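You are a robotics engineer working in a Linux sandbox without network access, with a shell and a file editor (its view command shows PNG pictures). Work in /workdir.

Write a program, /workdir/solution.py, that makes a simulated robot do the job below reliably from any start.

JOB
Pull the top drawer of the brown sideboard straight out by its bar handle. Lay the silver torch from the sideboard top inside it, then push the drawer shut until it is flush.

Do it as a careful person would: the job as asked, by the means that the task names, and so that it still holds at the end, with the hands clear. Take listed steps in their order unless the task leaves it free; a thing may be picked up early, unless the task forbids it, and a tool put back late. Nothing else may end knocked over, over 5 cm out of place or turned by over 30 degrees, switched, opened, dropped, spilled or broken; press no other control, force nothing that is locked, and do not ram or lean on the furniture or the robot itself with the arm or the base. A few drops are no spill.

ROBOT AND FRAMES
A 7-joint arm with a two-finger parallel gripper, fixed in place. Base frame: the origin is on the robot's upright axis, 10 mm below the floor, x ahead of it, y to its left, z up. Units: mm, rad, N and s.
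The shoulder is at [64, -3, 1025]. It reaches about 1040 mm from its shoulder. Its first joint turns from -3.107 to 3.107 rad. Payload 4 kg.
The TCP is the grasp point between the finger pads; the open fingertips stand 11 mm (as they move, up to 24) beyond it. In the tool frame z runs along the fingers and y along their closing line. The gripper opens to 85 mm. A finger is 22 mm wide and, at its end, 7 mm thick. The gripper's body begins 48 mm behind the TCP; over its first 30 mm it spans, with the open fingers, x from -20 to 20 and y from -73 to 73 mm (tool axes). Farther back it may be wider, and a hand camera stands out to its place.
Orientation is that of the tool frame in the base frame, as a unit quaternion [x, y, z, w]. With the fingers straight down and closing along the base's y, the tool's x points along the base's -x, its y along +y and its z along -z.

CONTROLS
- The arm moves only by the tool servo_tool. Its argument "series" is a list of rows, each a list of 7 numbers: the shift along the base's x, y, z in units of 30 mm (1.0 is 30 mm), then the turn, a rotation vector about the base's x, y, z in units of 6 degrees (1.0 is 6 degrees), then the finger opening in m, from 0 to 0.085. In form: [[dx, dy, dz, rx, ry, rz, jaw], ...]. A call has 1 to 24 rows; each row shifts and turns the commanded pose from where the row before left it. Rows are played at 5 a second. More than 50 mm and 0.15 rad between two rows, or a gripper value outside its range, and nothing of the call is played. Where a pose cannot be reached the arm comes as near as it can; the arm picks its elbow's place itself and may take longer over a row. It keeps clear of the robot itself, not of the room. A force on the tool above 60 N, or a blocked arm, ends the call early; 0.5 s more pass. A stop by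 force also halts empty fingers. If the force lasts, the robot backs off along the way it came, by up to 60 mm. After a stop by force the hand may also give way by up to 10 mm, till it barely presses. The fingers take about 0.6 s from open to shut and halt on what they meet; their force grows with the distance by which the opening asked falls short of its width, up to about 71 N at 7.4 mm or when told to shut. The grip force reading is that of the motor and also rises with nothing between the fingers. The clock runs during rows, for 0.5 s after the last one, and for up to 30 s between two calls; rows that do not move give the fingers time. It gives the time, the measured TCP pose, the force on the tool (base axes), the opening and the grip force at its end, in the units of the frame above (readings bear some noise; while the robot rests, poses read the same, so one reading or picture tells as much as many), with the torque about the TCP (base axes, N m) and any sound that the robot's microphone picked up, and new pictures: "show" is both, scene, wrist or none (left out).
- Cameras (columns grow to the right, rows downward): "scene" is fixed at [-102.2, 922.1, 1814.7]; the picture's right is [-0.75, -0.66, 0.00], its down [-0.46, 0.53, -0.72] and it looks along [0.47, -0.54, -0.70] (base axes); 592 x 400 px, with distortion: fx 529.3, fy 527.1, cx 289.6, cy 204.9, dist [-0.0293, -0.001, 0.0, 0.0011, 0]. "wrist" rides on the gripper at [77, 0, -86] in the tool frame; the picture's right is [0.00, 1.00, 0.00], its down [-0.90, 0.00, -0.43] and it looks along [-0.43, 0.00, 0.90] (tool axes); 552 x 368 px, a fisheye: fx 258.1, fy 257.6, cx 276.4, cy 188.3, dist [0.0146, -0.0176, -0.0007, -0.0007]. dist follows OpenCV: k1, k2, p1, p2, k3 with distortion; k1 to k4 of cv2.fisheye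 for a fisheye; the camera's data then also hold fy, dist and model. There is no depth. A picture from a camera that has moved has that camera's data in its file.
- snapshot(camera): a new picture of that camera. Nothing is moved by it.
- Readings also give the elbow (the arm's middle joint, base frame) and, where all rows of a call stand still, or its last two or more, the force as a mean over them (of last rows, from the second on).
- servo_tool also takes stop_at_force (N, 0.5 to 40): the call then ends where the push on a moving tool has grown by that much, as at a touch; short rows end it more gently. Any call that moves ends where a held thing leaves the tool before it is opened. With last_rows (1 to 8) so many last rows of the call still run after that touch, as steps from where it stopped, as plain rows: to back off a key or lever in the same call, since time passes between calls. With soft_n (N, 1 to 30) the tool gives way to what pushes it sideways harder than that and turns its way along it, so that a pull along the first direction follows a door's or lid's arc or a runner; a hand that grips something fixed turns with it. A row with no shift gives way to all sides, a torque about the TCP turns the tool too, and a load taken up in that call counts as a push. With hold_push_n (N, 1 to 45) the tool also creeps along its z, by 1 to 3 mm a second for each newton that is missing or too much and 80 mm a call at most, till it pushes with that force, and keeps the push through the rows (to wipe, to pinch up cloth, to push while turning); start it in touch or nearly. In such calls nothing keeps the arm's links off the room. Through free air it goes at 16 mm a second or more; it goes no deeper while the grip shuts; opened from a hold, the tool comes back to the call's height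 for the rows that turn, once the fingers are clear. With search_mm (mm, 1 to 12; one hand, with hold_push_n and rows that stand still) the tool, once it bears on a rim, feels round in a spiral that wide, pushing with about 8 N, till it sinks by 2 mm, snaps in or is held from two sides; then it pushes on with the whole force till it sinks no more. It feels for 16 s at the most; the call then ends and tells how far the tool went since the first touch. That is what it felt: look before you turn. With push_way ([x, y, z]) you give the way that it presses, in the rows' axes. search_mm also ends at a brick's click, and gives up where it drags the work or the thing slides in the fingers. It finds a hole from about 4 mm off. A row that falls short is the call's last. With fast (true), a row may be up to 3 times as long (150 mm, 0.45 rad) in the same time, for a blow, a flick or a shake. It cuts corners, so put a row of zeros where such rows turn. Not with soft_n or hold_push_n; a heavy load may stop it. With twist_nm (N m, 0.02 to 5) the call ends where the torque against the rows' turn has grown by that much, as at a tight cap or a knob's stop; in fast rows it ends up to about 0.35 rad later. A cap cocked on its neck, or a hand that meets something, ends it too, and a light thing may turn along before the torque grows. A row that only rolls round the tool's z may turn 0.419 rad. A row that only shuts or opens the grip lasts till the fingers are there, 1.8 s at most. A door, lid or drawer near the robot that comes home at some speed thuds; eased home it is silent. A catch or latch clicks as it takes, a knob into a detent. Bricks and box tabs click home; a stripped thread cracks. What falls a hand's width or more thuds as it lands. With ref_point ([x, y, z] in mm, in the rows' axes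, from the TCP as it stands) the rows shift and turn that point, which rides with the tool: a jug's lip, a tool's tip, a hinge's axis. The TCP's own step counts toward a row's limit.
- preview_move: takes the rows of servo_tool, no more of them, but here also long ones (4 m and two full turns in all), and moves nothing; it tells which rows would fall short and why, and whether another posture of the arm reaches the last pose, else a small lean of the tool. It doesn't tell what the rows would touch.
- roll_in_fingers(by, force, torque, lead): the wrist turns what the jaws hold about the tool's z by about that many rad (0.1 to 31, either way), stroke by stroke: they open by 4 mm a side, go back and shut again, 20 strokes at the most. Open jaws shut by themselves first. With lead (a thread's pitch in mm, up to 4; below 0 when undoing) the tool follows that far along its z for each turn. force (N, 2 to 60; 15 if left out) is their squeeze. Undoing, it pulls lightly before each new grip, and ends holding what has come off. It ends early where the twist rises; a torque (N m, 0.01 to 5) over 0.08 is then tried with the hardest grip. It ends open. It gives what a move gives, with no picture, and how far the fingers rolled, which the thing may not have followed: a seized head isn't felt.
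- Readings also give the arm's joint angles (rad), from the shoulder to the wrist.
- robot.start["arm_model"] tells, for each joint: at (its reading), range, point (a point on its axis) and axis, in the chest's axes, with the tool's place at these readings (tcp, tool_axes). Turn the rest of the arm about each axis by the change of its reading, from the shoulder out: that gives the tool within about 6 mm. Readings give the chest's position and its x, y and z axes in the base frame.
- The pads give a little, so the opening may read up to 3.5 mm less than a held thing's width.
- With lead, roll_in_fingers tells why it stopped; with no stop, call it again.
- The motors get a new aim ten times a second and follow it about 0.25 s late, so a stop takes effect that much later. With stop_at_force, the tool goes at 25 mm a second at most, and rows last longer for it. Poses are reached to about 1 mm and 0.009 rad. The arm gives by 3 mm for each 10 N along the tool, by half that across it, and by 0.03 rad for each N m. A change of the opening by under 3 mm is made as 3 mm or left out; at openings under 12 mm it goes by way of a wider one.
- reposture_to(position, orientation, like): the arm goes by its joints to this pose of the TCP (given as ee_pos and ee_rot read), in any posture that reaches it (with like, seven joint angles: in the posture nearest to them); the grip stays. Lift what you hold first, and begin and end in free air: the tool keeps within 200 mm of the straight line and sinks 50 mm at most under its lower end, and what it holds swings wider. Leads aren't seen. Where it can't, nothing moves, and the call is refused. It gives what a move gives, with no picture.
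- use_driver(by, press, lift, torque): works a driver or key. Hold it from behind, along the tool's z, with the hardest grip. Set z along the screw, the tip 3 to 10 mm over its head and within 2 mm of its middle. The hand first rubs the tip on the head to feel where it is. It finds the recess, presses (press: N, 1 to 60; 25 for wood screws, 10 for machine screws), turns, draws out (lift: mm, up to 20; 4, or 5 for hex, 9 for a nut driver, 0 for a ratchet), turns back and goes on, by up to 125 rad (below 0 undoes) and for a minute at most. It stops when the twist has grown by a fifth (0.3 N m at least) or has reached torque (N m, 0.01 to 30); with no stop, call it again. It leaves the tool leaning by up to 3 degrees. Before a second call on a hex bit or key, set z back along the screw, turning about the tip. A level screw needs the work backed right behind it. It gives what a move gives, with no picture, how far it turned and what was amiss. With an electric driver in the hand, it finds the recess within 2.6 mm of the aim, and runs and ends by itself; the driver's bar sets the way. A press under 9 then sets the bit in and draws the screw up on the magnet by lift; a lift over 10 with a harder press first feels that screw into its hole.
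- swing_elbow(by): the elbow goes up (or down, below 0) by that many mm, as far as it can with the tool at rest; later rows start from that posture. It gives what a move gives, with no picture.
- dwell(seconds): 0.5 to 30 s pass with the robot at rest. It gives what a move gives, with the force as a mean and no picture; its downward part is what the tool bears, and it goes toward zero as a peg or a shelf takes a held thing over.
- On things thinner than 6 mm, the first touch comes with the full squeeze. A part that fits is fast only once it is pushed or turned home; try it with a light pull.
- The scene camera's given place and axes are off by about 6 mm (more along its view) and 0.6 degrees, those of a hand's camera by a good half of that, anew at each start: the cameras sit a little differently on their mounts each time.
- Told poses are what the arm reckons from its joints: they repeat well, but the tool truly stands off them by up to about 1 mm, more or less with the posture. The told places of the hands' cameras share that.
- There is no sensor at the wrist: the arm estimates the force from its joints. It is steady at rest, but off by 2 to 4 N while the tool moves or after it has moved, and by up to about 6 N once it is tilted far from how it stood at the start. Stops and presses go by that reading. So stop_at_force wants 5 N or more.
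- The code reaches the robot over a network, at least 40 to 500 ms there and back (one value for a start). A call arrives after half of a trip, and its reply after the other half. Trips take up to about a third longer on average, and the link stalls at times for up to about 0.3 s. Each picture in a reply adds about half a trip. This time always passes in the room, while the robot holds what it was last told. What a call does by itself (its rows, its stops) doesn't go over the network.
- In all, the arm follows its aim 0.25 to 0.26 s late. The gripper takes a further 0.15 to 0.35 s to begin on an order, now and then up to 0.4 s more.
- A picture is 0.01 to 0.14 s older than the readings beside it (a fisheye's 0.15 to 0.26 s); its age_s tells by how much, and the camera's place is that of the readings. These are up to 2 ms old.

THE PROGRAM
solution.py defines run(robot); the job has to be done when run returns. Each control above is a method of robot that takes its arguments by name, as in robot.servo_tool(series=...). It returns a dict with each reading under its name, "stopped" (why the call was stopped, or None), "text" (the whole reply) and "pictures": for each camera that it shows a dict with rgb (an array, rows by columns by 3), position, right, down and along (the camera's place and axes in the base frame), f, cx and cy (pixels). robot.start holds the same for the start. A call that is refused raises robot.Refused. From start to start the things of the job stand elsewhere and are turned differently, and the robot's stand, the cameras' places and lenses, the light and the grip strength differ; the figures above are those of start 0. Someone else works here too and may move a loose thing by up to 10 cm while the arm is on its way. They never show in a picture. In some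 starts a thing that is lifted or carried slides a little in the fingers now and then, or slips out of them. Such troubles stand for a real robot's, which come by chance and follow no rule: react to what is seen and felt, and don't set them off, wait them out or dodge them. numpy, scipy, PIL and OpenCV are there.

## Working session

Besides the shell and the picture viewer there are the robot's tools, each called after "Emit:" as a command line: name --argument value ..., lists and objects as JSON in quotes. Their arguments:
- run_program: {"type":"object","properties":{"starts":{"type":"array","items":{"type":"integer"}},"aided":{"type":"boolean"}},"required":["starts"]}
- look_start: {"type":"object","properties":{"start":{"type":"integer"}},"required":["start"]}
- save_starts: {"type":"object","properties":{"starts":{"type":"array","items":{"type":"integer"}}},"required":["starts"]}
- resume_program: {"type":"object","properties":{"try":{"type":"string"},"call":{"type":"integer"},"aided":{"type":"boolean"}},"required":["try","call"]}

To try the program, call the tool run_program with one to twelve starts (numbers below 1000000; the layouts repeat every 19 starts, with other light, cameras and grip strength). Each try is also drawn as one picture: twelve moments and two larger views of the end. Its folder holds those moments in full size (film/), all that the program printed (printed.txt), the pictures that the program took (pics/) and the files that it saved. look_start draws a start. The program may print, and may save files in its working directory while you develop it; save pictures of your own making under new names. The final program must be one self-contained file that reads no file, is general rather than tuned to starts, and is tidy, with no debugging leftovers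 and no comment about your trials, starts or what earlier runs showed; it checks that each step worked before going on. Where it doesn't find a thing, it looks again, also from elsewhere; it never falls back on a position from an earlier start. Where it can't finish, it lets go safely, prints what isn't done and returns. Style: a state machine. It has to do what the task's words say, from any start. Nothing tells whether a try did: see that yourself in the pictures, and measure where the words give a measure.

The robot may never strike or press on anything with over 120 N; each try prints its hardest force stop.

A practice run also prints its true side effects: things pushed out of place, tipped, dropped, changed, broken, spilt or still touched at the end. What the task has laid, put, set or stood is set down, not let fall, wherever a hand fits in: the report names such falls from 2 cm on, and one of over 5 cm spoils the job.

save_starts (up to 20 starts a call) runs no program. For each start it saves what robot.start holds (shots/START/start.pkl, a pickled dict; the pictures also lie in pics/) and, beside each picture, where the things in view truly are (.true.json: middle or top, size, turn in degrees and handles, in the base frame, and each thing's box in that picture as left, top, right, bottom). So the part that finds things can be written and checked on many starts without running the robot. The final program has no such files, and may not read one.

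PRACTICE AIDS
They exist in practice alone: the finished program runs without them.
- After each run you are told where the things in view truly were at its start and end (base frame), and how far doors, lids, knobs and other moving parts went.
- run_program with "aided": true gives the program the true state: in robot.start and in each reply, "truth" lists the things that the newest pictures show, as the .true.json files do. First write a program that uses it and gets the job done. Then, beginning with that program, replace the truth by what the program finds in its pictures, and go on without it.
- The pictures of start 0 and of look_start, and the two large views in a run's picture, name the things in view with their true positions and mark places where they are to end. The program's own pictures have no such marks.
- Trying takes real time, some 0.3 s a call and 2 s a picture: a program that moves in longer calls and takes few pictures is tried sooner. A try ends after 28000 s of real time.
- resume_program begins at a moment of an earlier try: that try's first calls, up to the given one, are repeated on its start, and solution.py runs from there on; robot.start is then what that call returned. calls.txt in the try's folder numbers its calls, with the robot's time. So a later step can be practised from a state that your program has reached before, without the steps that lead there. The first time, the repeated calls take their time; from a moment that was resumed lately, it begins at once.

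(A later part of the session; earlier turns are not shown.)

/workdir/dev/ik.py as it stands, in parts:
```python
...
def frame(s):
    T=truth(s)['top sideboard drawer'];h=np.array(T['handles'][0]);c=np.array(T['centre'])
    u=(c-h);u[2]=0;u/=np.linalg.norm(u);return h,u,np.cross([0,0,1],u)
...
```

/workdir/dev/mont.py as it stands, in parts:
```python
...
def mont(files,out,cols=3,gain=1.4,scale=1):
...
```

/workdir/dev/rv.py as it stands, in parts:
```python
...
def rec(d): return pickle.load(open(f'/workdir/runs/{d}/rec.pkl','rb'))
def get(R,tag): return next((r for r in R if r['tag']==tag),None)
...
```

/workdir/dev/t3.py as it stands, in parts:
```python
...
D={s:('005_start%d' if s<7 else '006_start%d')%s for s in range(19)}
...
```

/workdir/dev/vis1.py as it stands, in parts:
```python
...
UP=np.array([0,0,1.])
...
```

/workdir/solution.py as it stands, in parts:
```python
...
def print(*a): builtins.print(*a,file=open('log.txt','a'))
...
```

```bash
cd /workdir && ls && ls dev runs && cat solution.py && cat dev/common.py dev/ik.py dev/mont.py dev/rv.py dev/t3.py
```

```text
dev
pics
runs
shots
solution.py
start0
dev:
common.py
ik.py
mont.py
rv.py
t1.py
t2.py
t3.py
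t4.py
t5.py
vis1.py

runs:
002_start0
004_start0
004_start1
004_start7
005_start0
005_start1
005_start2
005_start3
005_start4
005_start5
005_start6
006_start10
006_start11
006_start12
006_start13
006_start14
006_start15
006_start16
006_start17
006_start18
006_start7
006_start8
006_start9
import numpy as np, json
from scipy.spatial.transform import Rotation as Rot
UP=np.array([0,0,1.])
import builtins
def print(*a): builtins.print(*a,file=open('log.txt','a'))
def tool(z,x):
    z=np.array(z,float);z/=np.linalg.norm(z);x=np.array(x,float);x-=z*(x@z);x/=np.linalg.norm(x);return np.c_[x,np.cross(z,x),z]
def lean(d,deg): return d*np.sin(np.radians(deg))-UP*np.cos(np.radians(deg))
class Arm:
    def __init__(s,robot):
        s.robot=robot;s.r=robot.start;s.jaw=85.;s.rec=[];s.T={};s.note('start',s.r)
    @property
    def pos(s): return np.array(s.r['ee_pos'])
    @property
    def rot(s): return Rot.from_quat(s.r['ee_rot']).as_matrix()
    def note(s,tag,r):
        if r.get('pictures'):
            for t in r.get('truth',[]): s.T[t['name']]=t
            s.rec.append(dict(tag=tag,pictures=r['pictures'],truth=dict(s.T),now=[t['name'] for t in r.get('truth',[])],**{k:s.r[k] for k in('ee_pos','ee_rot','finger_gap')}))
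    def log(s,tag):
        r=s.r;print(tag,r['time_s'],r['ee_pos'],'F',r['ft_force'],'T',r['torque'],r['finger_gap'],r['grip_force'],r['joint angles'],r['stopped'],[l for l in r['text'].split('\n') if 'sound' in l or 'hear' in l])
        s.note(tag,r)
    def move(s,p,O=None,step=40,turn=0.13,jaw=None,tag='',show=None,**kw):
        if jaw is not None: s.jaw=jaw
        d=np.array(p)-s.pos;rv=np.zeros(3) if O is None else Rot.from_matrix(O@s.rot.T).as_rotvec()
        n=int(max(1,np.ceil(np.linalg.norm(d)/step),np.ceil(np.linalg.norm(rv)/turn)))
        rows=[[*(d/n/30),*(np.degrees(rv)/n/6),s.jaw/1000] for _ in range(n)]
        if show: rows+=[[0]*6+[s.jaw/1000]]*2
        for i in range(0,len(rows),24):
            k=dict(kw)
            if show and i+24>=len(rows): k['show']=show
            s.r=s.robot.servo_tool(series=[[float(a) for a in r] for r in rows[i:i+24]],**k)
            if s.r['stopped']: break
        s.log(tag)
        if np.linalg.norm(s.pos-p)>3: print('    ERR',(s.pos-p).round(1), '' if O is None else np.degrees(Rot.from_matrix(O@s.rot.T).magnitude()).round(2))
        return s.r
    def grip(s,jaw,show=None,tag='grip',**kw):
        s.jaw=jaw;s.r=s.robot.servo_tool(series=[[0,0,0,0,0,0,jaw/1000]],**({'show':show} if show else {}),**kw);s.log(tag);return s.r
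    def snap(s,tag,c='wrist'):
        s.note(tag,s.robot.snapshot(camera=c))
def run(robot):
    a=Arm(robot)
    try: job(a,robot)
    finally:
        import pickle;pickle.dump(a.rec,open('rec.pkl','wb'))
def job(a,robot):
    T=a.T;X=np.array([1.,0,0]);Y=np.array([0,1.,0])
    D=T['top sideboard drawer'];h=np.array(D['handles'][0]);u=np.array(D['centre'])-h;u[2]=0;u/=np.linalg.norm(u);v=np.cross(UP,u)
    top=h[2]+140
    B=lambda a_,b_,c_: h+a_*u+b_*v+(c_+140)*UP
    a.move([min(a.pos[0],330),a.pos[1],1100],tag='up')
    a.r=robot.reposture_to(position=[280,480,1000],orientation=list(Rot.from_matrix(tool(lean(X,35),Y)).as_quat()),like=[1.3,0.4,0,1.6,0.8,0.9,-0.5]);a.log('rep')
    a.snap('survey')
    z=lean(u,60);O=tool(z,v)
    a.move(h-220*u+130*UP,O,tag='look1',show='wrist')
    a.move(h-130*u-30*v+20*UP,tool(lean(u,80),v),tag='look2',show='wrist')
    a.move(h-70*z,O,tag='pre',jaw=40,show='wrist')
    a.move(h-4*z,O,tag='in',step=10,stop_at_force=10,show='wrist')
    a.grip(0,soft_n=4,tag='gripbar');p0=a.pos
    a.move(a.pos-30*u,step=5,tag='pull',soft_n=8)
    for k in range(4):
        left=290-(p0-a.pos)@u
        if left<10: break
        a.move(a.pos-left*u,step=12,tag='pull',soft_n=8)
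    ph=a.pos
    a.grip(40)
    a.move(a.pos-70*z,tag='back')
    a.move(ph-70*z,tag='back',show='wrist')
    Ov=tool(lean(u,25),u)
    def view(tag,uu,vv,H): a.move(B(uu,vv,H)-Ov@np.array([77,0,-86.]),Ov,tag=tag,show='wrist',jaw=85)
    a.move(a.pos+220*UP,tool(lean(u,45),v),tag='up',jaw=85)
    view('drawer1',-130,80,260)
    view('drawer2',-130,-80,260)
    view('top1',90,-250,340)
    view('top2',90,-540,340)
    c=np.array(T['torch']['handles'][0])-h
    view('top3',min(c@u+20,880-h[0]),c@v,300)
    view('top4',c@u-60,c@v+40,240+40)
    view('x',-130,-80,280)
    a.move(ph-70*z+220*UP,tool(lean(u,45),v),tag='out',jaw=40)
    a.move(ph-70*z,O,tag='pre2',show='wrist')
    a.move(ph,O,tag='in2',step=10,stop_at_force=10)
    a.grip(0,soft_n=4)
    for k in range(4):
        left=(p0-a.pos)@u-25
        if left<10: break
        a.move(a.pos+left*u,step=12,tag='push',soft_n=8)
    for k in range(3):
        a.move(a.pos+40*u,step=3,tag='push',stop_at_force=20)
        print('left',(p0-a.pos)@u,a.r['text'].split('\n')[0])
        if (p0-a.pos)@u<1: break
    a.grip(40)
    a.move(a.pos-70*z,tag='back2')
    a.move(h-220*u+130*UP,O,tag='end',show='wrist')
import pickle,json,numpy as np,cv2
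from scipy.spatial.transform import Rotation as Rot
def load(s):
    return pickle.load(open(f'/workdir/shots/{s}/start.pkl','rb'))
def truth(s):
    o={}
    for c in ('scene','wrist'):
        for t in json.load(open(f'/workdir/shots/{s}/pics/000_{c}.true.json'))['things']: o[t['name']]=t
    return o
class Cam:
    def __init__(s,p):
        s.rgb=p.get('rgb');s.pos=np.array(p['position'],float)
        s.R=np.array([p['right'],p['down'],p['along']],float)
        s.K=np.array([[p['f'],0,p['cx']],[0,p.get('fy',p['f']),p['cy']],[0,0,1.]]);s.D=np.array(p['dist'],float);s.fish=p['model']=='fisheye'
    def project(s,P):
        P=np.asarray(P,float);c=(P-s.pos)@s.R.T
        if s.fish:
            r=np.hypot(c[...,0],c[...,1]);t=np.arctan2(r,c[...,2]);k=s.D
            td=t*(1+k[0]*t**2+k[1]*t**4+k[2]*t**6+k[3]*t**8);x=c[...,0]*td/np.maximum(r,1e-9);y=c[...,1]*td/np.maximum(r,1e-9)
        else:
            a=c[...,0]/c[...,2];b=c[...,1]/c[...,2];r2=a*a+b*b;k=s.D;g=1+k[0]*r2+k[1]*r2**2+k[4]*r2**3
            x=a*g+2*k[2]*a*b+k[3]*(r2+2*a*a);y=b*g+k[2]*(r2+2*b*b)+2*k[3]*a*b
        return np.stack([s.K[0,0]*x+s.K[0,2],s.K[1,1]*y+s.K[1,2]],-1)
    def rays(s,uv):
        uv=np.asarray(uv,float).reshape(-1,1,2)
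        n=(cv2.fisheye.undistortPoints(uv,s.K,s.D) if s.fish else cv2.undistortPoints(uv,s.K,s.D)).reshape(-1,2)
        d=np.c_[n,np.ones(len(n))]@s.R
        return d/np.linalg.norm(d,axis=1,keepdims=True)
    def on_plane(s,uv,p,n):
        d=s.rays(uv);return s.pos+d*(((np.array(p)-s.pos)@n)/(d@n))[:,None]
def loadpic(path):
    p=json.load(open(path[:-4]+'.json'));p['rgb']=cv2.imread(path)[...,::-1].copy();return p
M=load(0)['arm_model'];CH=np.array([0,0,1024.9])
def fk(q,all_=False):
    R=np.eye(3);t=np.zeros(3);pts=[];ax=[]
    for i in range(7):
        p=R@np.array(M['point'][i])+t;a=R@np.array(M['axis'][i]);pts.append(p+CH);ax.append(a)
        Q=Rot.from_rotvec(a*(q[i]-M['at'][i])).as_matrix();R=Q@R;t=Q@(t-p)+p
    pos=R@np.array(M['tcp'])+t+CH;O=R@np.array(M['tool_axes']).T
    return (pos,O,np.array(pts),np.array(ax)) if all_ else (pos,O)
from common import *
LO=np.array(M['range'])[:,0];HI=np.array(M['range'])[:,1]
def ik(p,O,q,it=60,null=0.0):
    q=np.array(q,float)
    for _ in range(it):
        a,b,pts,ax=fk(q,True)
        e=np.r_[(p-a)/300,Rot.from_matrix(O@b.T).as_rotvec()]
        if np.linalg.norm(e)<1e-4: break
        J=np.vstack([np.cross(ax,a-pts).T/300,ax.T])
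        m=np.minimum(q-LO,HI-q);w=np.clip(m/0.3,0.05,1)
        Jw=J*w
        dq=w*(Jw.T@np.linalg.solve(Jw@Jw.T+1e-3*np.eye(6),e))
        dq*=min(1,0.2/np.abs(dq).max())
        q=np.clip(q+dq,LO,HI)
    return q,np.linalg.norm(e)
def frame(s):
    T=truth(s)['top sideboard drawer'];h=np.array(T['handles'][0]);c=np.array(T['centre'])
    u=(c-h);u[2]=0;u/=np.linalg.norm(u);return h,u,np.cross([0,0,1],u)
def tool(z,x):
    z=np.array(z,float);z/=np.linalg.norm(z);x=np.array(x,float);x-=z*(x@z);x/=np.linalg.norm(x);return np.c_[x,np.cross(z,x),z]
def path(q,p1,O1,n=20):
    p0,O0=fk(q);rv=Rot.from_matrix(O1@O0.T).as_rotvec();worst=0;qs=[]
    for t in np.linspace(0,1,n+1)[1:]:
        q,e=ik(p0+(p1-p0)*t,Rot.from_rotvec(rv*t).as_matrix()@O0,q);worst=max(worst,e);qs.append(q)
    return q,worst,np.array(qs)
if __name__=='__main__':
  np.set_printoptions(precision=2,suppress=True,linewidth=200)
  for s in (0,7,10,17,14):
    h,u,v=frame(s);print('start',s,h)
    for side in (1,-1):
      for tilt in (0,20,35):
        t=np.radians(tilt);O=tool(u*np.cos(t)-np.array([0,0,1])*np.sin(t),side*v)
        rng=np.random.default_rng(0);best=None
        for k in range(12):
            q0=np.array([1.3,0.8,0,1.5,0,0,0])+rng.normal(size=7)*[.5,.3,.6,.3,1.5,1,1.5]
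            q,e=ik(h,O,np.clip(q0,LO,HI))
            if e>1e-3: continue
            q2,w,qs=path(q,h-290*u,O,8)
            m=np.minimum(qs-LO,HI-qs).min();m=min(m,np.minimum(q-LO,HI-q).min())
            if w<1e-3 and(best is None or m>best[0]): best=(m,q,q2)
        print('  ',side,tilt,*(best and (round(best[0],2),best[1],best[2],fk(best[1],True)[2][3].round(),fk(best[2],True)[2][3].round()) or ()))
import sys,cv2,numpy as np
def mont(files,out,cols=3,gain=1.4,scale=1):
    ims=[]
    for f in files:
        im=cv2.imread(f) if isinstance(f,str) else f[...,::-1]
        im=np.clip(im*float(gain),0,255).astype(np.uint8)
        if scale!=1: im=cv2.resize(im,None,fx=scale,fy=scale,interpolation=cv2.INTER_CUBIC if scale>1 else cv2.INTER_AREA)
        im=np.ascontiguousarray(im)
        if isinstance(f,str): cv2.putText(im,'/'.join(f.split('/')[-3::2]),(3,12),0,0.4,(0,255,255))
        ims.append(im)
    H=max(i.shape[0] for i in ims);W=max(i.shape[1] for i in ims);R=-(-len(ims)//cols)
    o=np.zeros((H*R,W*cols,3),np.uint8)
    for k,i in enumerate(ims): o[k//cols*H:k//cols*H+i.shape[0],k%cols*W:k%cols*W+i.shape[1]]=i
    cv2.imwrite(out,o)
if __name__=='__main__': mont(sys.argv[2:],'/workdir/pics/m.png',int(sys.argv[1]))
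import sys,pickle,glob,cv2,numpy as np
from mont import mont
def rec(d): return pickle.load(open(f'/workdir/runs/{d}/rec.pkl','rb'))
def get(R,tag): return next((r for r in R if r['tag']==tag),None)
if __name__=='__main__':
    ims=[]
    for d in sys.argv[2].split(','):
        R=rec(d)
        for t in sys.argv[3].split(','):
            c='wrist'
            if t.endswith(':s'): t=t[:-2];c='scene'
            r=get(R,t)
            if r is None: continue
            im=r['pictures'][c]['rgb'].copy();cv2.putText(im,d+' '+t,(3,12),0,0.45,(255,255,0));ims.append(im)
    mont(ims,'/workdir/pics/m.png',int(sys.argv[1]),scale=float(sys.argv[4]) if len(sys.argv)>4 else 1)
from vis1 import *
from rv import *
from ik import frame
np.set_printoptions(precision=1,suppress=True,linewidth=200)
D={s:('005_start%d' if s<7 else '006_start%d')%s for s in range(19)}
if __name__=='__main__':
  for s in range(19):
    R=rec(D[s]);h,u,v=frame(s);V={t:View(get(R,t)['pictures']['wrist']) for t in('survey','look1','look2','pre')}
    B=level_bars(V['survey'],V['look1']);F=np.array([u,v,UP])
    print(s,[len(bright_rods(x)) for x in V.values()],[F@((p+q)/2-h) for p,q in B],end=' ')
    x=np.r_[h,np.arctan2(u[1],u[0]),170]
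    S={t:(w.eye,match(w,ends_of(x),25)) for t,w in V.items()}
    for ts in (('survey','look1','pre'),('survey','look1','look2','pre')):
        y,e=fit([S[t] for t in ts if S[t][1] is not None],x)
        print('|',F@(y[:3]-h),round(np.degrees(y[3]-x[3]),2),round(y[4]),round(e,1),end='')
    print([t for t in S if S[t][1] is None])
```

```bash
cd /workdir && cat dev/vis1.py dev/t5.py
```

```text
import cv2, numpy as np
from scipy.optimize import least_squares
UP=np.array([0,0,1.])
def unit(v):
    v=np.asarray(v,float);return v/np.linalg.norm(v,axis=-1,keepdims=True)
def heading(a): return np.array([np.cos(a),np.sin(a),0.])
class View:
    def __init__(self,picture):
        self.rgb=np.asarray(picture['rgb']);self.eye=np.array(picture['position'],float)
        self.axes=np.array([picture['right'],picture['down'],picture['along']],float)
        self.K=np.array([[picture['f'],0,picture['cx']],[0,picture.get('fy',picture['f']),picture['cy']],[0,0,1.]])
        self.dist=np.array(picture['dist'],float)
    def project(self,points):
        c=(np.asarray(points,float)-self.eye)@self.axes.T
        r=np.maximum(np.hypot(c[...,0],c[...,1]),1e-9);t=np.arctan2(r,c[...,2])
        g=t*np.polyval([*self.dist[::-1],1],t*t)/r
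        return c[...,:2]*g[...,None]*self.K.diagonal()[:2]+self.K[:2,2]
    def rays(self,px):
        flat=cv2.fisheye.undistortPoints(np.asarray(px,float).reshape(-1,1,2),self.K,self.dist).reshape(-1,2)
        return unit(np.c_[flat,np.ones(len(flat))]@self.axes)
def bright_rods(view,dbg=None):
    rgb=cv2.GaussianBlur(view.rgb.astype(np.float32),(0,0),0.8)+4
    cool=(rgb[...,1]+rgb[...,2])/2;red=np.log(rgb[...,0]/cool)
    ground=cv2.morphologyEx(cv2.GaussianBlur(cool,(0,0),1),cv2.MORPH_OPEN,cv2.getStructuringElement(cv2.MORPH_ELLIPSE,(27,27)))
    mask=((cool>1.55*ground)&(cool>ground+22)).astype(np.uint8)
    if dbg is not None: dbg.append(mask)
    n,lab,stats,_=cv2.connectedComponentsWithStats(mask)
    rods=[]
    for i in range(1,n):
        if stats[i,4]<40: continue
        blob=(lab==i).astype(np.uint8)
        ring=(cv2.dilate(blob,np.ones((11,11)))>0)&(cv2.dilate(blob,np.ones((5,5)))==0)
        if np.median(red[ring])<np.median(red[blob>0])+0.08: continue
        px=np.argwhere(blob)[:,::-1];d=view.rays(px)
        if not np.isfinite(d).all(): continue
        mid,along,normal=np.linalg.svd(d,full_matrices=False)[2]
        mid=mid*np.sign(mid@d[0])
        s=np.arctan2(d@along,d@mid);lo,hi=s.min(),s.max();w=np.sqrt(12)*np.std(d@normal)
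        if hi-lo<0.1 or hi-lo<7*w: continue
        rods.append(np.array([np.cos(a)*mid+np.sin(a)*along for a in(lo,hi)]))
    return rods
def meet(e1,d1,e2,d2):
    t=np.linalg.lstsq(np.c_[d1,-d2],e2-e1,rcond=None)[0]
    a,b=e1+t[0]*d1,e2+t[1]*d2
    return (a+b)/2,(np.linalg.norm(a-b) if t.min()>50 else np.inf)
def level_bars(v1,v2):
    out=[]
    R2=bright_rods(v2)
    for r1 in bright_rods(v1):
        for r2 in R2:
            for r in (r2,r2[::-1]):
                (p,g1),(q,g2)=meet(v1.eye,r1[0],v2.eye,r[0]),meet(v1.eye,r1[1],v2.eye,r[1])
                if max(g1,g2)<14 and abs(p[2]-q[2])<15 and abs(np.linalg.norm(p-q)-170)<22: out.append((p,q))
    return out
def match(view,ends,tol):
    want=unit(ends-view.eye);best=None
    for r in bright_rods(view):
        for c in (r,r[::-1]):
            e=(np.linalg.norm(c-want,axis=1)*np.linalg.norm(ends-view.eye,axis=1)).max()
            if e<tol: tol,best=e,c
    return best
def ends_of(x): return x[:3]+np.outer([-.5,.5],heading(x[3]+np.pi/2))*x[4]
def fit(sights,x0,wa=.25):
    def res(x):
        E=ends_of(x);o=[]
        for eye,rays in sights:
            n=unit(np.cross(*rays));d=unit(E-eye)
            w=1/(1+0.008*np.linalg.norm(E-eye,axis=1))*np.linalg.norm(E-eye,axis=1)
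            o+=[w*(d@n),wa*w*np.sum(d*np.cross(n,rays),1)]
        return np.concatenate(o)
    r=least_squares(res,x0,x_scale=[1,1,1,.01,1]);return r.x,np.abs(r.fun).max()
from t3 import *
from scipy.spatial.transform import Rotation as Rot
import sys
def joint(sights,x0s,wa=.4,cal=True):
    nb=len(x0s)
    def res(x):
        o=[x[:3]/3.5*.3,x[3:6]/.006*.3,[(x[8]-.5)/.5*.3]]
        Q=Rot.from_rotvec(x[3:6]).as_matrix()
        for k,w,rays in sights:
            eye=w.eye+x[:3]@w.axes;rays=rays@w.axes.T@Q.T@w.axes
            E=ends_of(np.r_[x[9+3*k:12+3*k],x[6],x[7]]);a=unit(E[1]-E[0])
            n=unit(np.cross(*rays));dist=np.linalg.norm(E-eye,axis=1);d=(E-eye)/dist[:,None]
            g=1/np.hypot(1,dist/250)
            o+=[g*dist*(d@n),wa*g*(dist*np.sum(d*np.cross(n,rays),1)+np.array([-1,1])*(6*np.abs(d@a)+x[8]*dist/258))]
        return np.concatenate(o)
    x=np.r_[np.zeros(6),x0s[0][3],172,.5,np.concatenate([y[:3] for y in x0s])]
    r=least_squares(res,x,x_scale=np.r_[1,1,1,.003,.003,.003,.01,np.ones(2+3*nb)],loss='soft_l1',f_scale=.5);return r.x,np.abs(r.fun[7:]).max()
if __name__=='__main__':
  errs=[]
  for s in range(19):
    R=rec(D[s]);h,u,v=frame(s);V={t:View(get(R,t)['pictures']['wrist']) for t in sys.argv[1].split(',')};F=np.array([u,v,UP])
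    xs=[np.r_[h-236*k*UP,np.arctan2(u[1],u[0]),172] for k in(0,1)]
    S=[(k,w,m) for k,x in enumerate(xs) for w in V.values() if (m:=match(w,ends_of(x),22)) is not None]
    y,e=joint(S,xs);errs.append(F@(y[9:12]-h))
    print(s,len(S),'err',F@(y[9:12]-h),F@(y[12:15]-y[9:12]),round(np.degrees(y[6]-xs[0][3]),2),y[7:9],round(e,1),'mount',y[:3],np.degrees(y[3:6]))
  print(np.mean(errs,0),np.std(errs,0))
```

```bash
cd /workdir/dev && python3 rv.py 3 005_start0,005_start3,006_start10 top1,top2,top3 && python3 -c "
from rv import *
R=rec('005_start0')
for r in R: print(r['tag'],list(r['pictures']),r['ee_pos'])
import json
print(json.dumps(R[-1]['truth'],indent=0).replace('\n',' '))
"
```

```text
start ['scene', 'wrist'] [460.0, -23.8, 1045.0]
survey ['wrist'] [279.8, 480.1, 1000.7]
look1 ['wrist'] [400.7, 453.5, 798.6]
look2 ['wrist'] [488.6, 420.9, 690.0]
pre ['wrist'] [559.6, 447.9, 705.6]
in ['wrist'] [616.2, 445.5, 671.6]
back ['wrist'] [266.5, 457.2, 706.3]
drawer1 ['wrist'] [458.9, 531.4, 959.1]
drawer2 ['wrist'] [454.1, 371.6, 959.2]
top1 ['wrist'] [667.7, 194.2, 1039.4]
top2 ['wrist'] [657.7, -95.6, 1039.5]
top3 ['wrist'] [804.0, 100.1, 998.8]
top4 ['wrist'] [725.7, 142.1, 980.2]
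x ['wrist'] [454.2, 371.7, 979.2]
pre2 ['wrist'] [266.2, 456.7, 707.7]
end ['wrist'] [400.8, 453.5, 799.6]
{ "top sideboard drawer": { "name": "top sideboard drawer", "centre": [ 790.0, 440.0, 640.0 ], "handles": [ [ 620.0, 446.0, 670.0 ] ], "moves": "slides", "axis": [ -1.0, 0.03, 0.0 ], "now": 0.0, "shut_open": [ 0.0, 308.0 ] }, "torch": { "name": "torch", "centre": [ 841.0, 97.0, 832.0 ], "size": [ 167.0, 44.0, 44.0 ], "yaw": -7.0, "tilt": 0, "foot_top_z": [ 810.0, 854.0 ], "handles": [ [ 818.0, 99.0, 827.0 ] ] }, "pen": { "name": "pen", "centre": [ 718.0, 11.0, 815.0 ], "size": [ 142.0, 12.0, 10.0 ], "yaw": -62.0, "tilt": 0, "foot_top_z": [ 810.0, 820.0 ] }, "usb stick": { "name": "usb stick", "centre": [ 712.0, 131.0, 814.0 ], "size": [ 58.0, 18.0, 9.0 ], "yaw": -22.0, "tilt": 0, "foot_top_z": [ 810.0, 819.0 ] }, "tumbler": { "name": "tumbler", "centre": [ 758.0, 321.0, 856.0 ], "size": [ 80.0, 78.0, 92.0 ], "yaw": -92.0, "tilt": 0, "foot_top_z": [ 810.0, 902.0 ] }, "water bottle": { "name": "water bottle", "centre": [ 813.0, 460.0, 916.0 ], "size": [ 64.0, 64.0, 213.0 ], "yaw": -92.0, "tilt": 0, "foot_top_z": [ 810.0, 1023.0 ] }, "middle sideboard drawer": { "name": "middle sideboard drawer", "centre": [ 790.0, 440.0, 404.0 ], "handles": [ [ 620.0, 446.0, 434.0 ] ], "moves": "slides", "axis": [ -1.0, 0.03, 0.0 ], "now": 0.0, "shut_open": [ 0.0, 308.0 ] }, "paper cup": { "name": "paper cup", "centre": [ 805.0, 208.0, 866.0 ], "size": [ 90.0, 88.0, 112.0 ], "yaw": -92.0, "tilt": 0, "foot_top_z": [ 810.0, 922.0 ] }, "hand brush": { "name": "hand brush", "centre": [ 849.0, 629.0, 848.0 ], "size": [ 284.0, 36.0, 78.0 ], "yaw": -6.0, "tilt": 0, "foot_top_z": [ 810.0, 887.0 ], "handles": [ [ 765.0, 637.0, 873.0 ] ] }, "lid": { "name": "lid", "centre": [ 813.0, 460.0, 1020.0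 ], "size": [ 32.0, 32.0, 13.0 ], "yaw": -92.0, "tilt": 0, "foot_top_z": [ 1013.0, 1026.0 ] }, "duster": { "name": "duster", "centre": [ 978.0, 322.0, 856.0 ], "size": [ 476.0, 75.0, 92.0 ], "yaw": -90.0, "tilt": 0, "foot_top_z": [ 810.0, 902.0 ], "handles": [ [ 983.0, 484.0, 827.0 ] ] }, "top sideboard drawer inside": { "name": "top sideboard drawer inside", "top": [ 559.0, 448.0, 585.0 ], "size": [ 304.0, 319.0 ], "yaw": -92.0 }, "coaster": { "name": "coaster", "centre": [ 555.0, 411.0, 588.0 ], "size": [ 100.0, 100.0, 6.0 ], "yaw": -94.0, "tilt": 0, "foot_top_z": [ 585.0, 591.0 ] }, "pencil": { "name": "pencil", "centre": [ 678.0, 426.0, 589.0 ], "size": [ 172.0, 8.0, 8.0 ], "yaw": -94.0, "tilt": 0, "foot_top_z": [ 585.0, 593.0 ] }, "pen pot": { "name": "pen pot", "centre": [ 927.0, -26.0, 859.0 ], "size": [ 80.0, 80.0, 98.0 ], "yaw": -92.0, "tilt": 0, "foot_top_z": [ 810.0, 908.0 ] }, "computer mains plug": { "name": "computer mains plug", "centre": [ 1007.0, -267.0, 870.0 ], "size": [ 34.0, 16.0, 64.0 ], "yaw": -92.0, "tilt": 90, "foot_top_z": [ 862.0, 878.0 ] } }
```

View /workdir/pics/m.png

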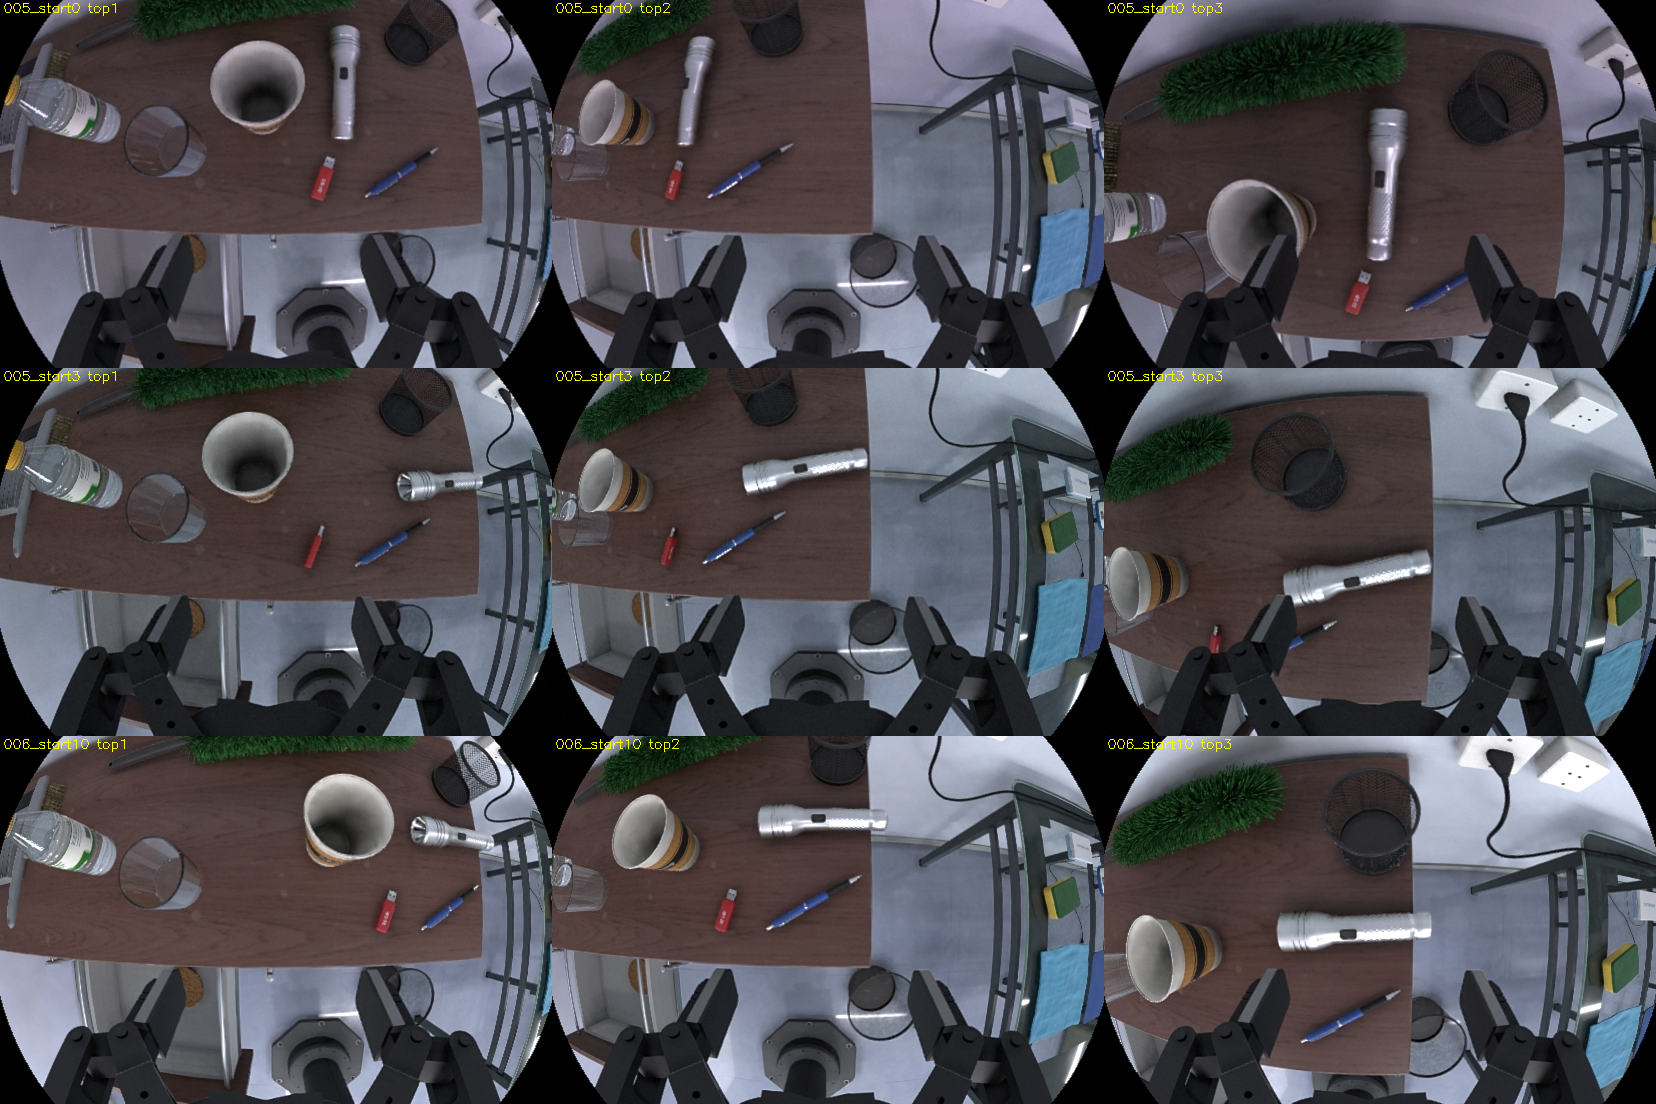

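```bash
cd /workdir/dev && python3 -c "
from t3 import *
from mont import mont
ims=[]
for s in range(19):
    R=rec(D[s]);im=get(R,'top2')['pictures']['wrist']['rgb'].copy();cv2.putText(im,str(s),(3,25),0,0.9,(255,255,0),2);ims.append(im[:260,:420])
mont(ims,'/workdir/pics/m.png',4,gain=1.2)
for s in range(19):
    R=rec(D[s]);h,u,v=frame(s);F=np.array([u,v,UP]);T=R[-1]['truth'];t=T['torch']
    c=F@(np.array(t['centre'])-h);g=F@(np.array(t['handles'][0])-h);d=c-g
    print(s,'h',h,'torch',c,'head dir',round(np.degrees(np.arctan2(d[1],d[0]))),'base',t['centre'],'cup',(F@(np.array(T['paper cup']['centre'])-h))[:2],'pot',(F@(np.array(T['pen pot']['centre'])-h))[:2] if 'pen pot' in T else None)
"
```

```text
0 h [620. 446. 670.] torch [ 233.2 -341.   162. ] head dir -3 base [841.0, 97.0, 832.0] cup [ 193.3 -231.3] pot [ 323.5 -460.9]
1 h [556. 555. 652.] torch [ 258.5 -430.6  162. ] head dir -99 base [861.0, 156.0, 814.0] cup [ 229.1 -280.4] pot [ 358.2 -510.2]
2 h [615. 413. 653.] torch [ 231.1 -353.3  162. ] head dir -3 base [803.0, 35.0, 815.0] cup [ 191.9 -243.1] pot [ 320.9 -473.6]
3 h [579. 496. 668.] torch [ 204.  -510.7  163. ] head dir 101 base [792.0, -11.0, 831.0] cup [ 191.1 -223.4] pot [ 321.1 -452.7]
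4 h [631. 440. 661.] torch [ 174.7 -434.9  163. ] head dir -73 base [772.0, -7.0, 824.0] cup [ 143.8 -280.9] pot [ 272.7 -510.7]
5 h [601. 465. 650.] torch [ 227.7 -473.8  163. ] head dir 83 base [848.0, 1.0, 813.0] cup [ 193.  -246.2] pot [ 322.7 -476.7]
6 h [546. 484. 652.] torch [ 230.9 -433.3  162. ] head dir -3 base [797.0, 62.0, 814.0] cup [ 191.  -323.3] pot [ 320.3 -553.7]
7 h [471. 583. 667.] torch [  54.9 -459.3  163. ] head dir 91 base [574.0, 132.0, 830.0] cup [ 221.8 -279.9] pot [ 352.3 -509.9]
8 h [602. 415. 653.] torch [ 232.1 -443.9  162. ] head dir -1 base [805.0, -43.0, 815.0] cup [ 192.  -334.3] pot [ 322.1 -564.4]
9 h [649. 414. 661.] torch [ 276.3 -389.6  162. ] head dir -3 base [880.0, -4.0, 823.0] cup [ 235.7 -279.4] pot [ 367.2 -509.2]
10 h [648. 381. 668.] torch [ 222.6 -534.6  162. ] head dir 95 base [803.0, -177.0, 830.0] cup [ 193.4 -323.6] pot [ 324.7 -553.2]
11 h [537. 523. 661.] torch [ 176.  -440.2  162. ] head dir -80 base [751.0, 100.0, 823.0] cup [ 160.  -280.1] pot [ 290.3 -509.5]
12 h [625. 463. 651.] torch [  51.8 -333.6  162. ] head dir -78 base [667.0, 128.0, 813.0] cup [ 222.3 -280.6] pot [ 351.2 -510.9]
13 h [570. 485. 670.] torch [ 218.2 -496.7  162. ] head dir -108 base [817.0, 2.0, 832.0] cup [ 192.1 -241.7] pot [ 322.9 -471.8]
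14 h [520. 548. 655.] torch [ 227.9 -526.6  162. ] head dir -84 base [805.0, 50.0, 817.0] cup [ 192.3 -341.5] pot [ 322.5 -571.4]
15 h [630. 450. 660.] torch [ 200.2 -390.2  163. ] head dir -3 base [783.0, 39.0, 823.0] cup [ 160.  -280.1] pot [ 290.  -510.5]
16 h [515. 542. 652.] torch [ 275.6 -389.9  162. ] head dir -3 base [824.0, 178.0, 814.0] cup [ 235.2 -279.9] pot [ 365.4 -509.3]
17 h [652. 445. 666.] torch [ 187.  -390.2  162. ] head dir -4 base [799.0, 38.0, 828.0] cup [ 146.7 -279.7] pot [ 277.4 -509.8]
18 h [537. 470. 661.] torch [ 186.3 -389.9  162. ] head dir -2 base [721.0, 79.0, 823.0] cup [ 146.6 -280.1] pot [ 277.  -509.4]
```

View /workdir/pics/m.png

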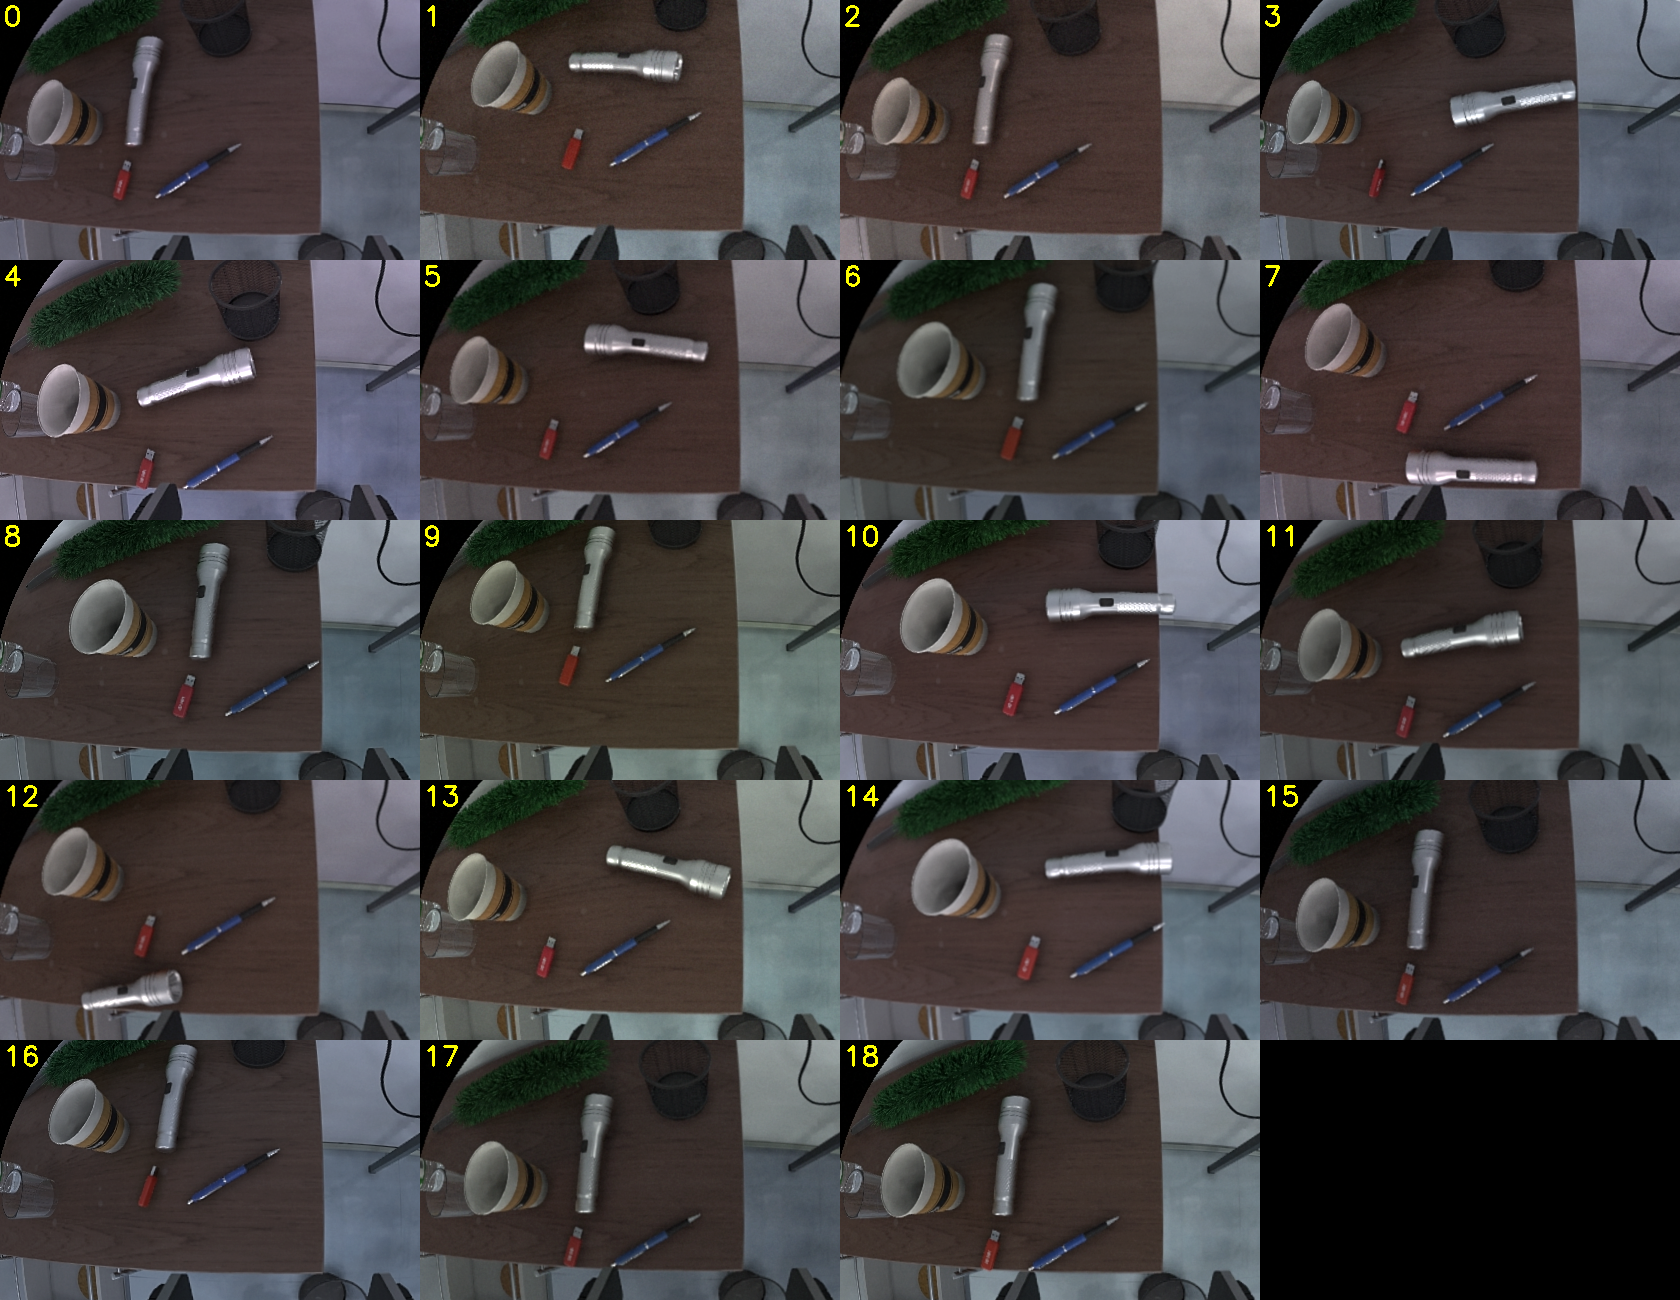

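```bash
cd /workdir/dev && python3 rv.py 4 004_start0,004_start1,004_start7 hover2,griptorch,lift2,drawer3 0.8 && cat ../runs/004_start0/calls.txt | head -60
```

```text
1 1.4 s servo_tool
2 8.2 s reposture_to
3 8.4 s snapshot
4 10.9 s servo_tool
5 13.0 s servo_tool
6 17.0 s servo_tool
7 18.7 s servo_tool
8 20.3 s servo_tool
9 24.7 s servo_tool
10 26.0 s servo_tool
11 27.5 s servo_tool
12 29.8 s servo_tool
13 32.5 s servo_tool
14 34.4 s servo_tool
15 36.8 s servo_tool
16 39.4 s servo_tool
17 43.5 s servo_tool
18 45.6 s servo_tool
19 49.9 s servo_tool
20 52.0 s servo_tool
21 54.0 s servo_tool
22 56.3 s servo_tool
23 60.9 s servo_tool
24 65.0 s servo_tool
25 68.8 s servo_tool
26 70.1 s servo_tool
27 71.6 s servo_tool
28 73.3 s servo_tool
29 75.5 s servo_tool
30 77.9 s servo_tool
31 80.3 s servo_tool
32 84.0 s servo_tool
33 86.4 s servo_tool
34 90.7 s servo_tool
35 93.8 s servo_tool
36 95.8 s servo_tool
37 97.3 s servo_tool
38 99.4 s servo_tool
```

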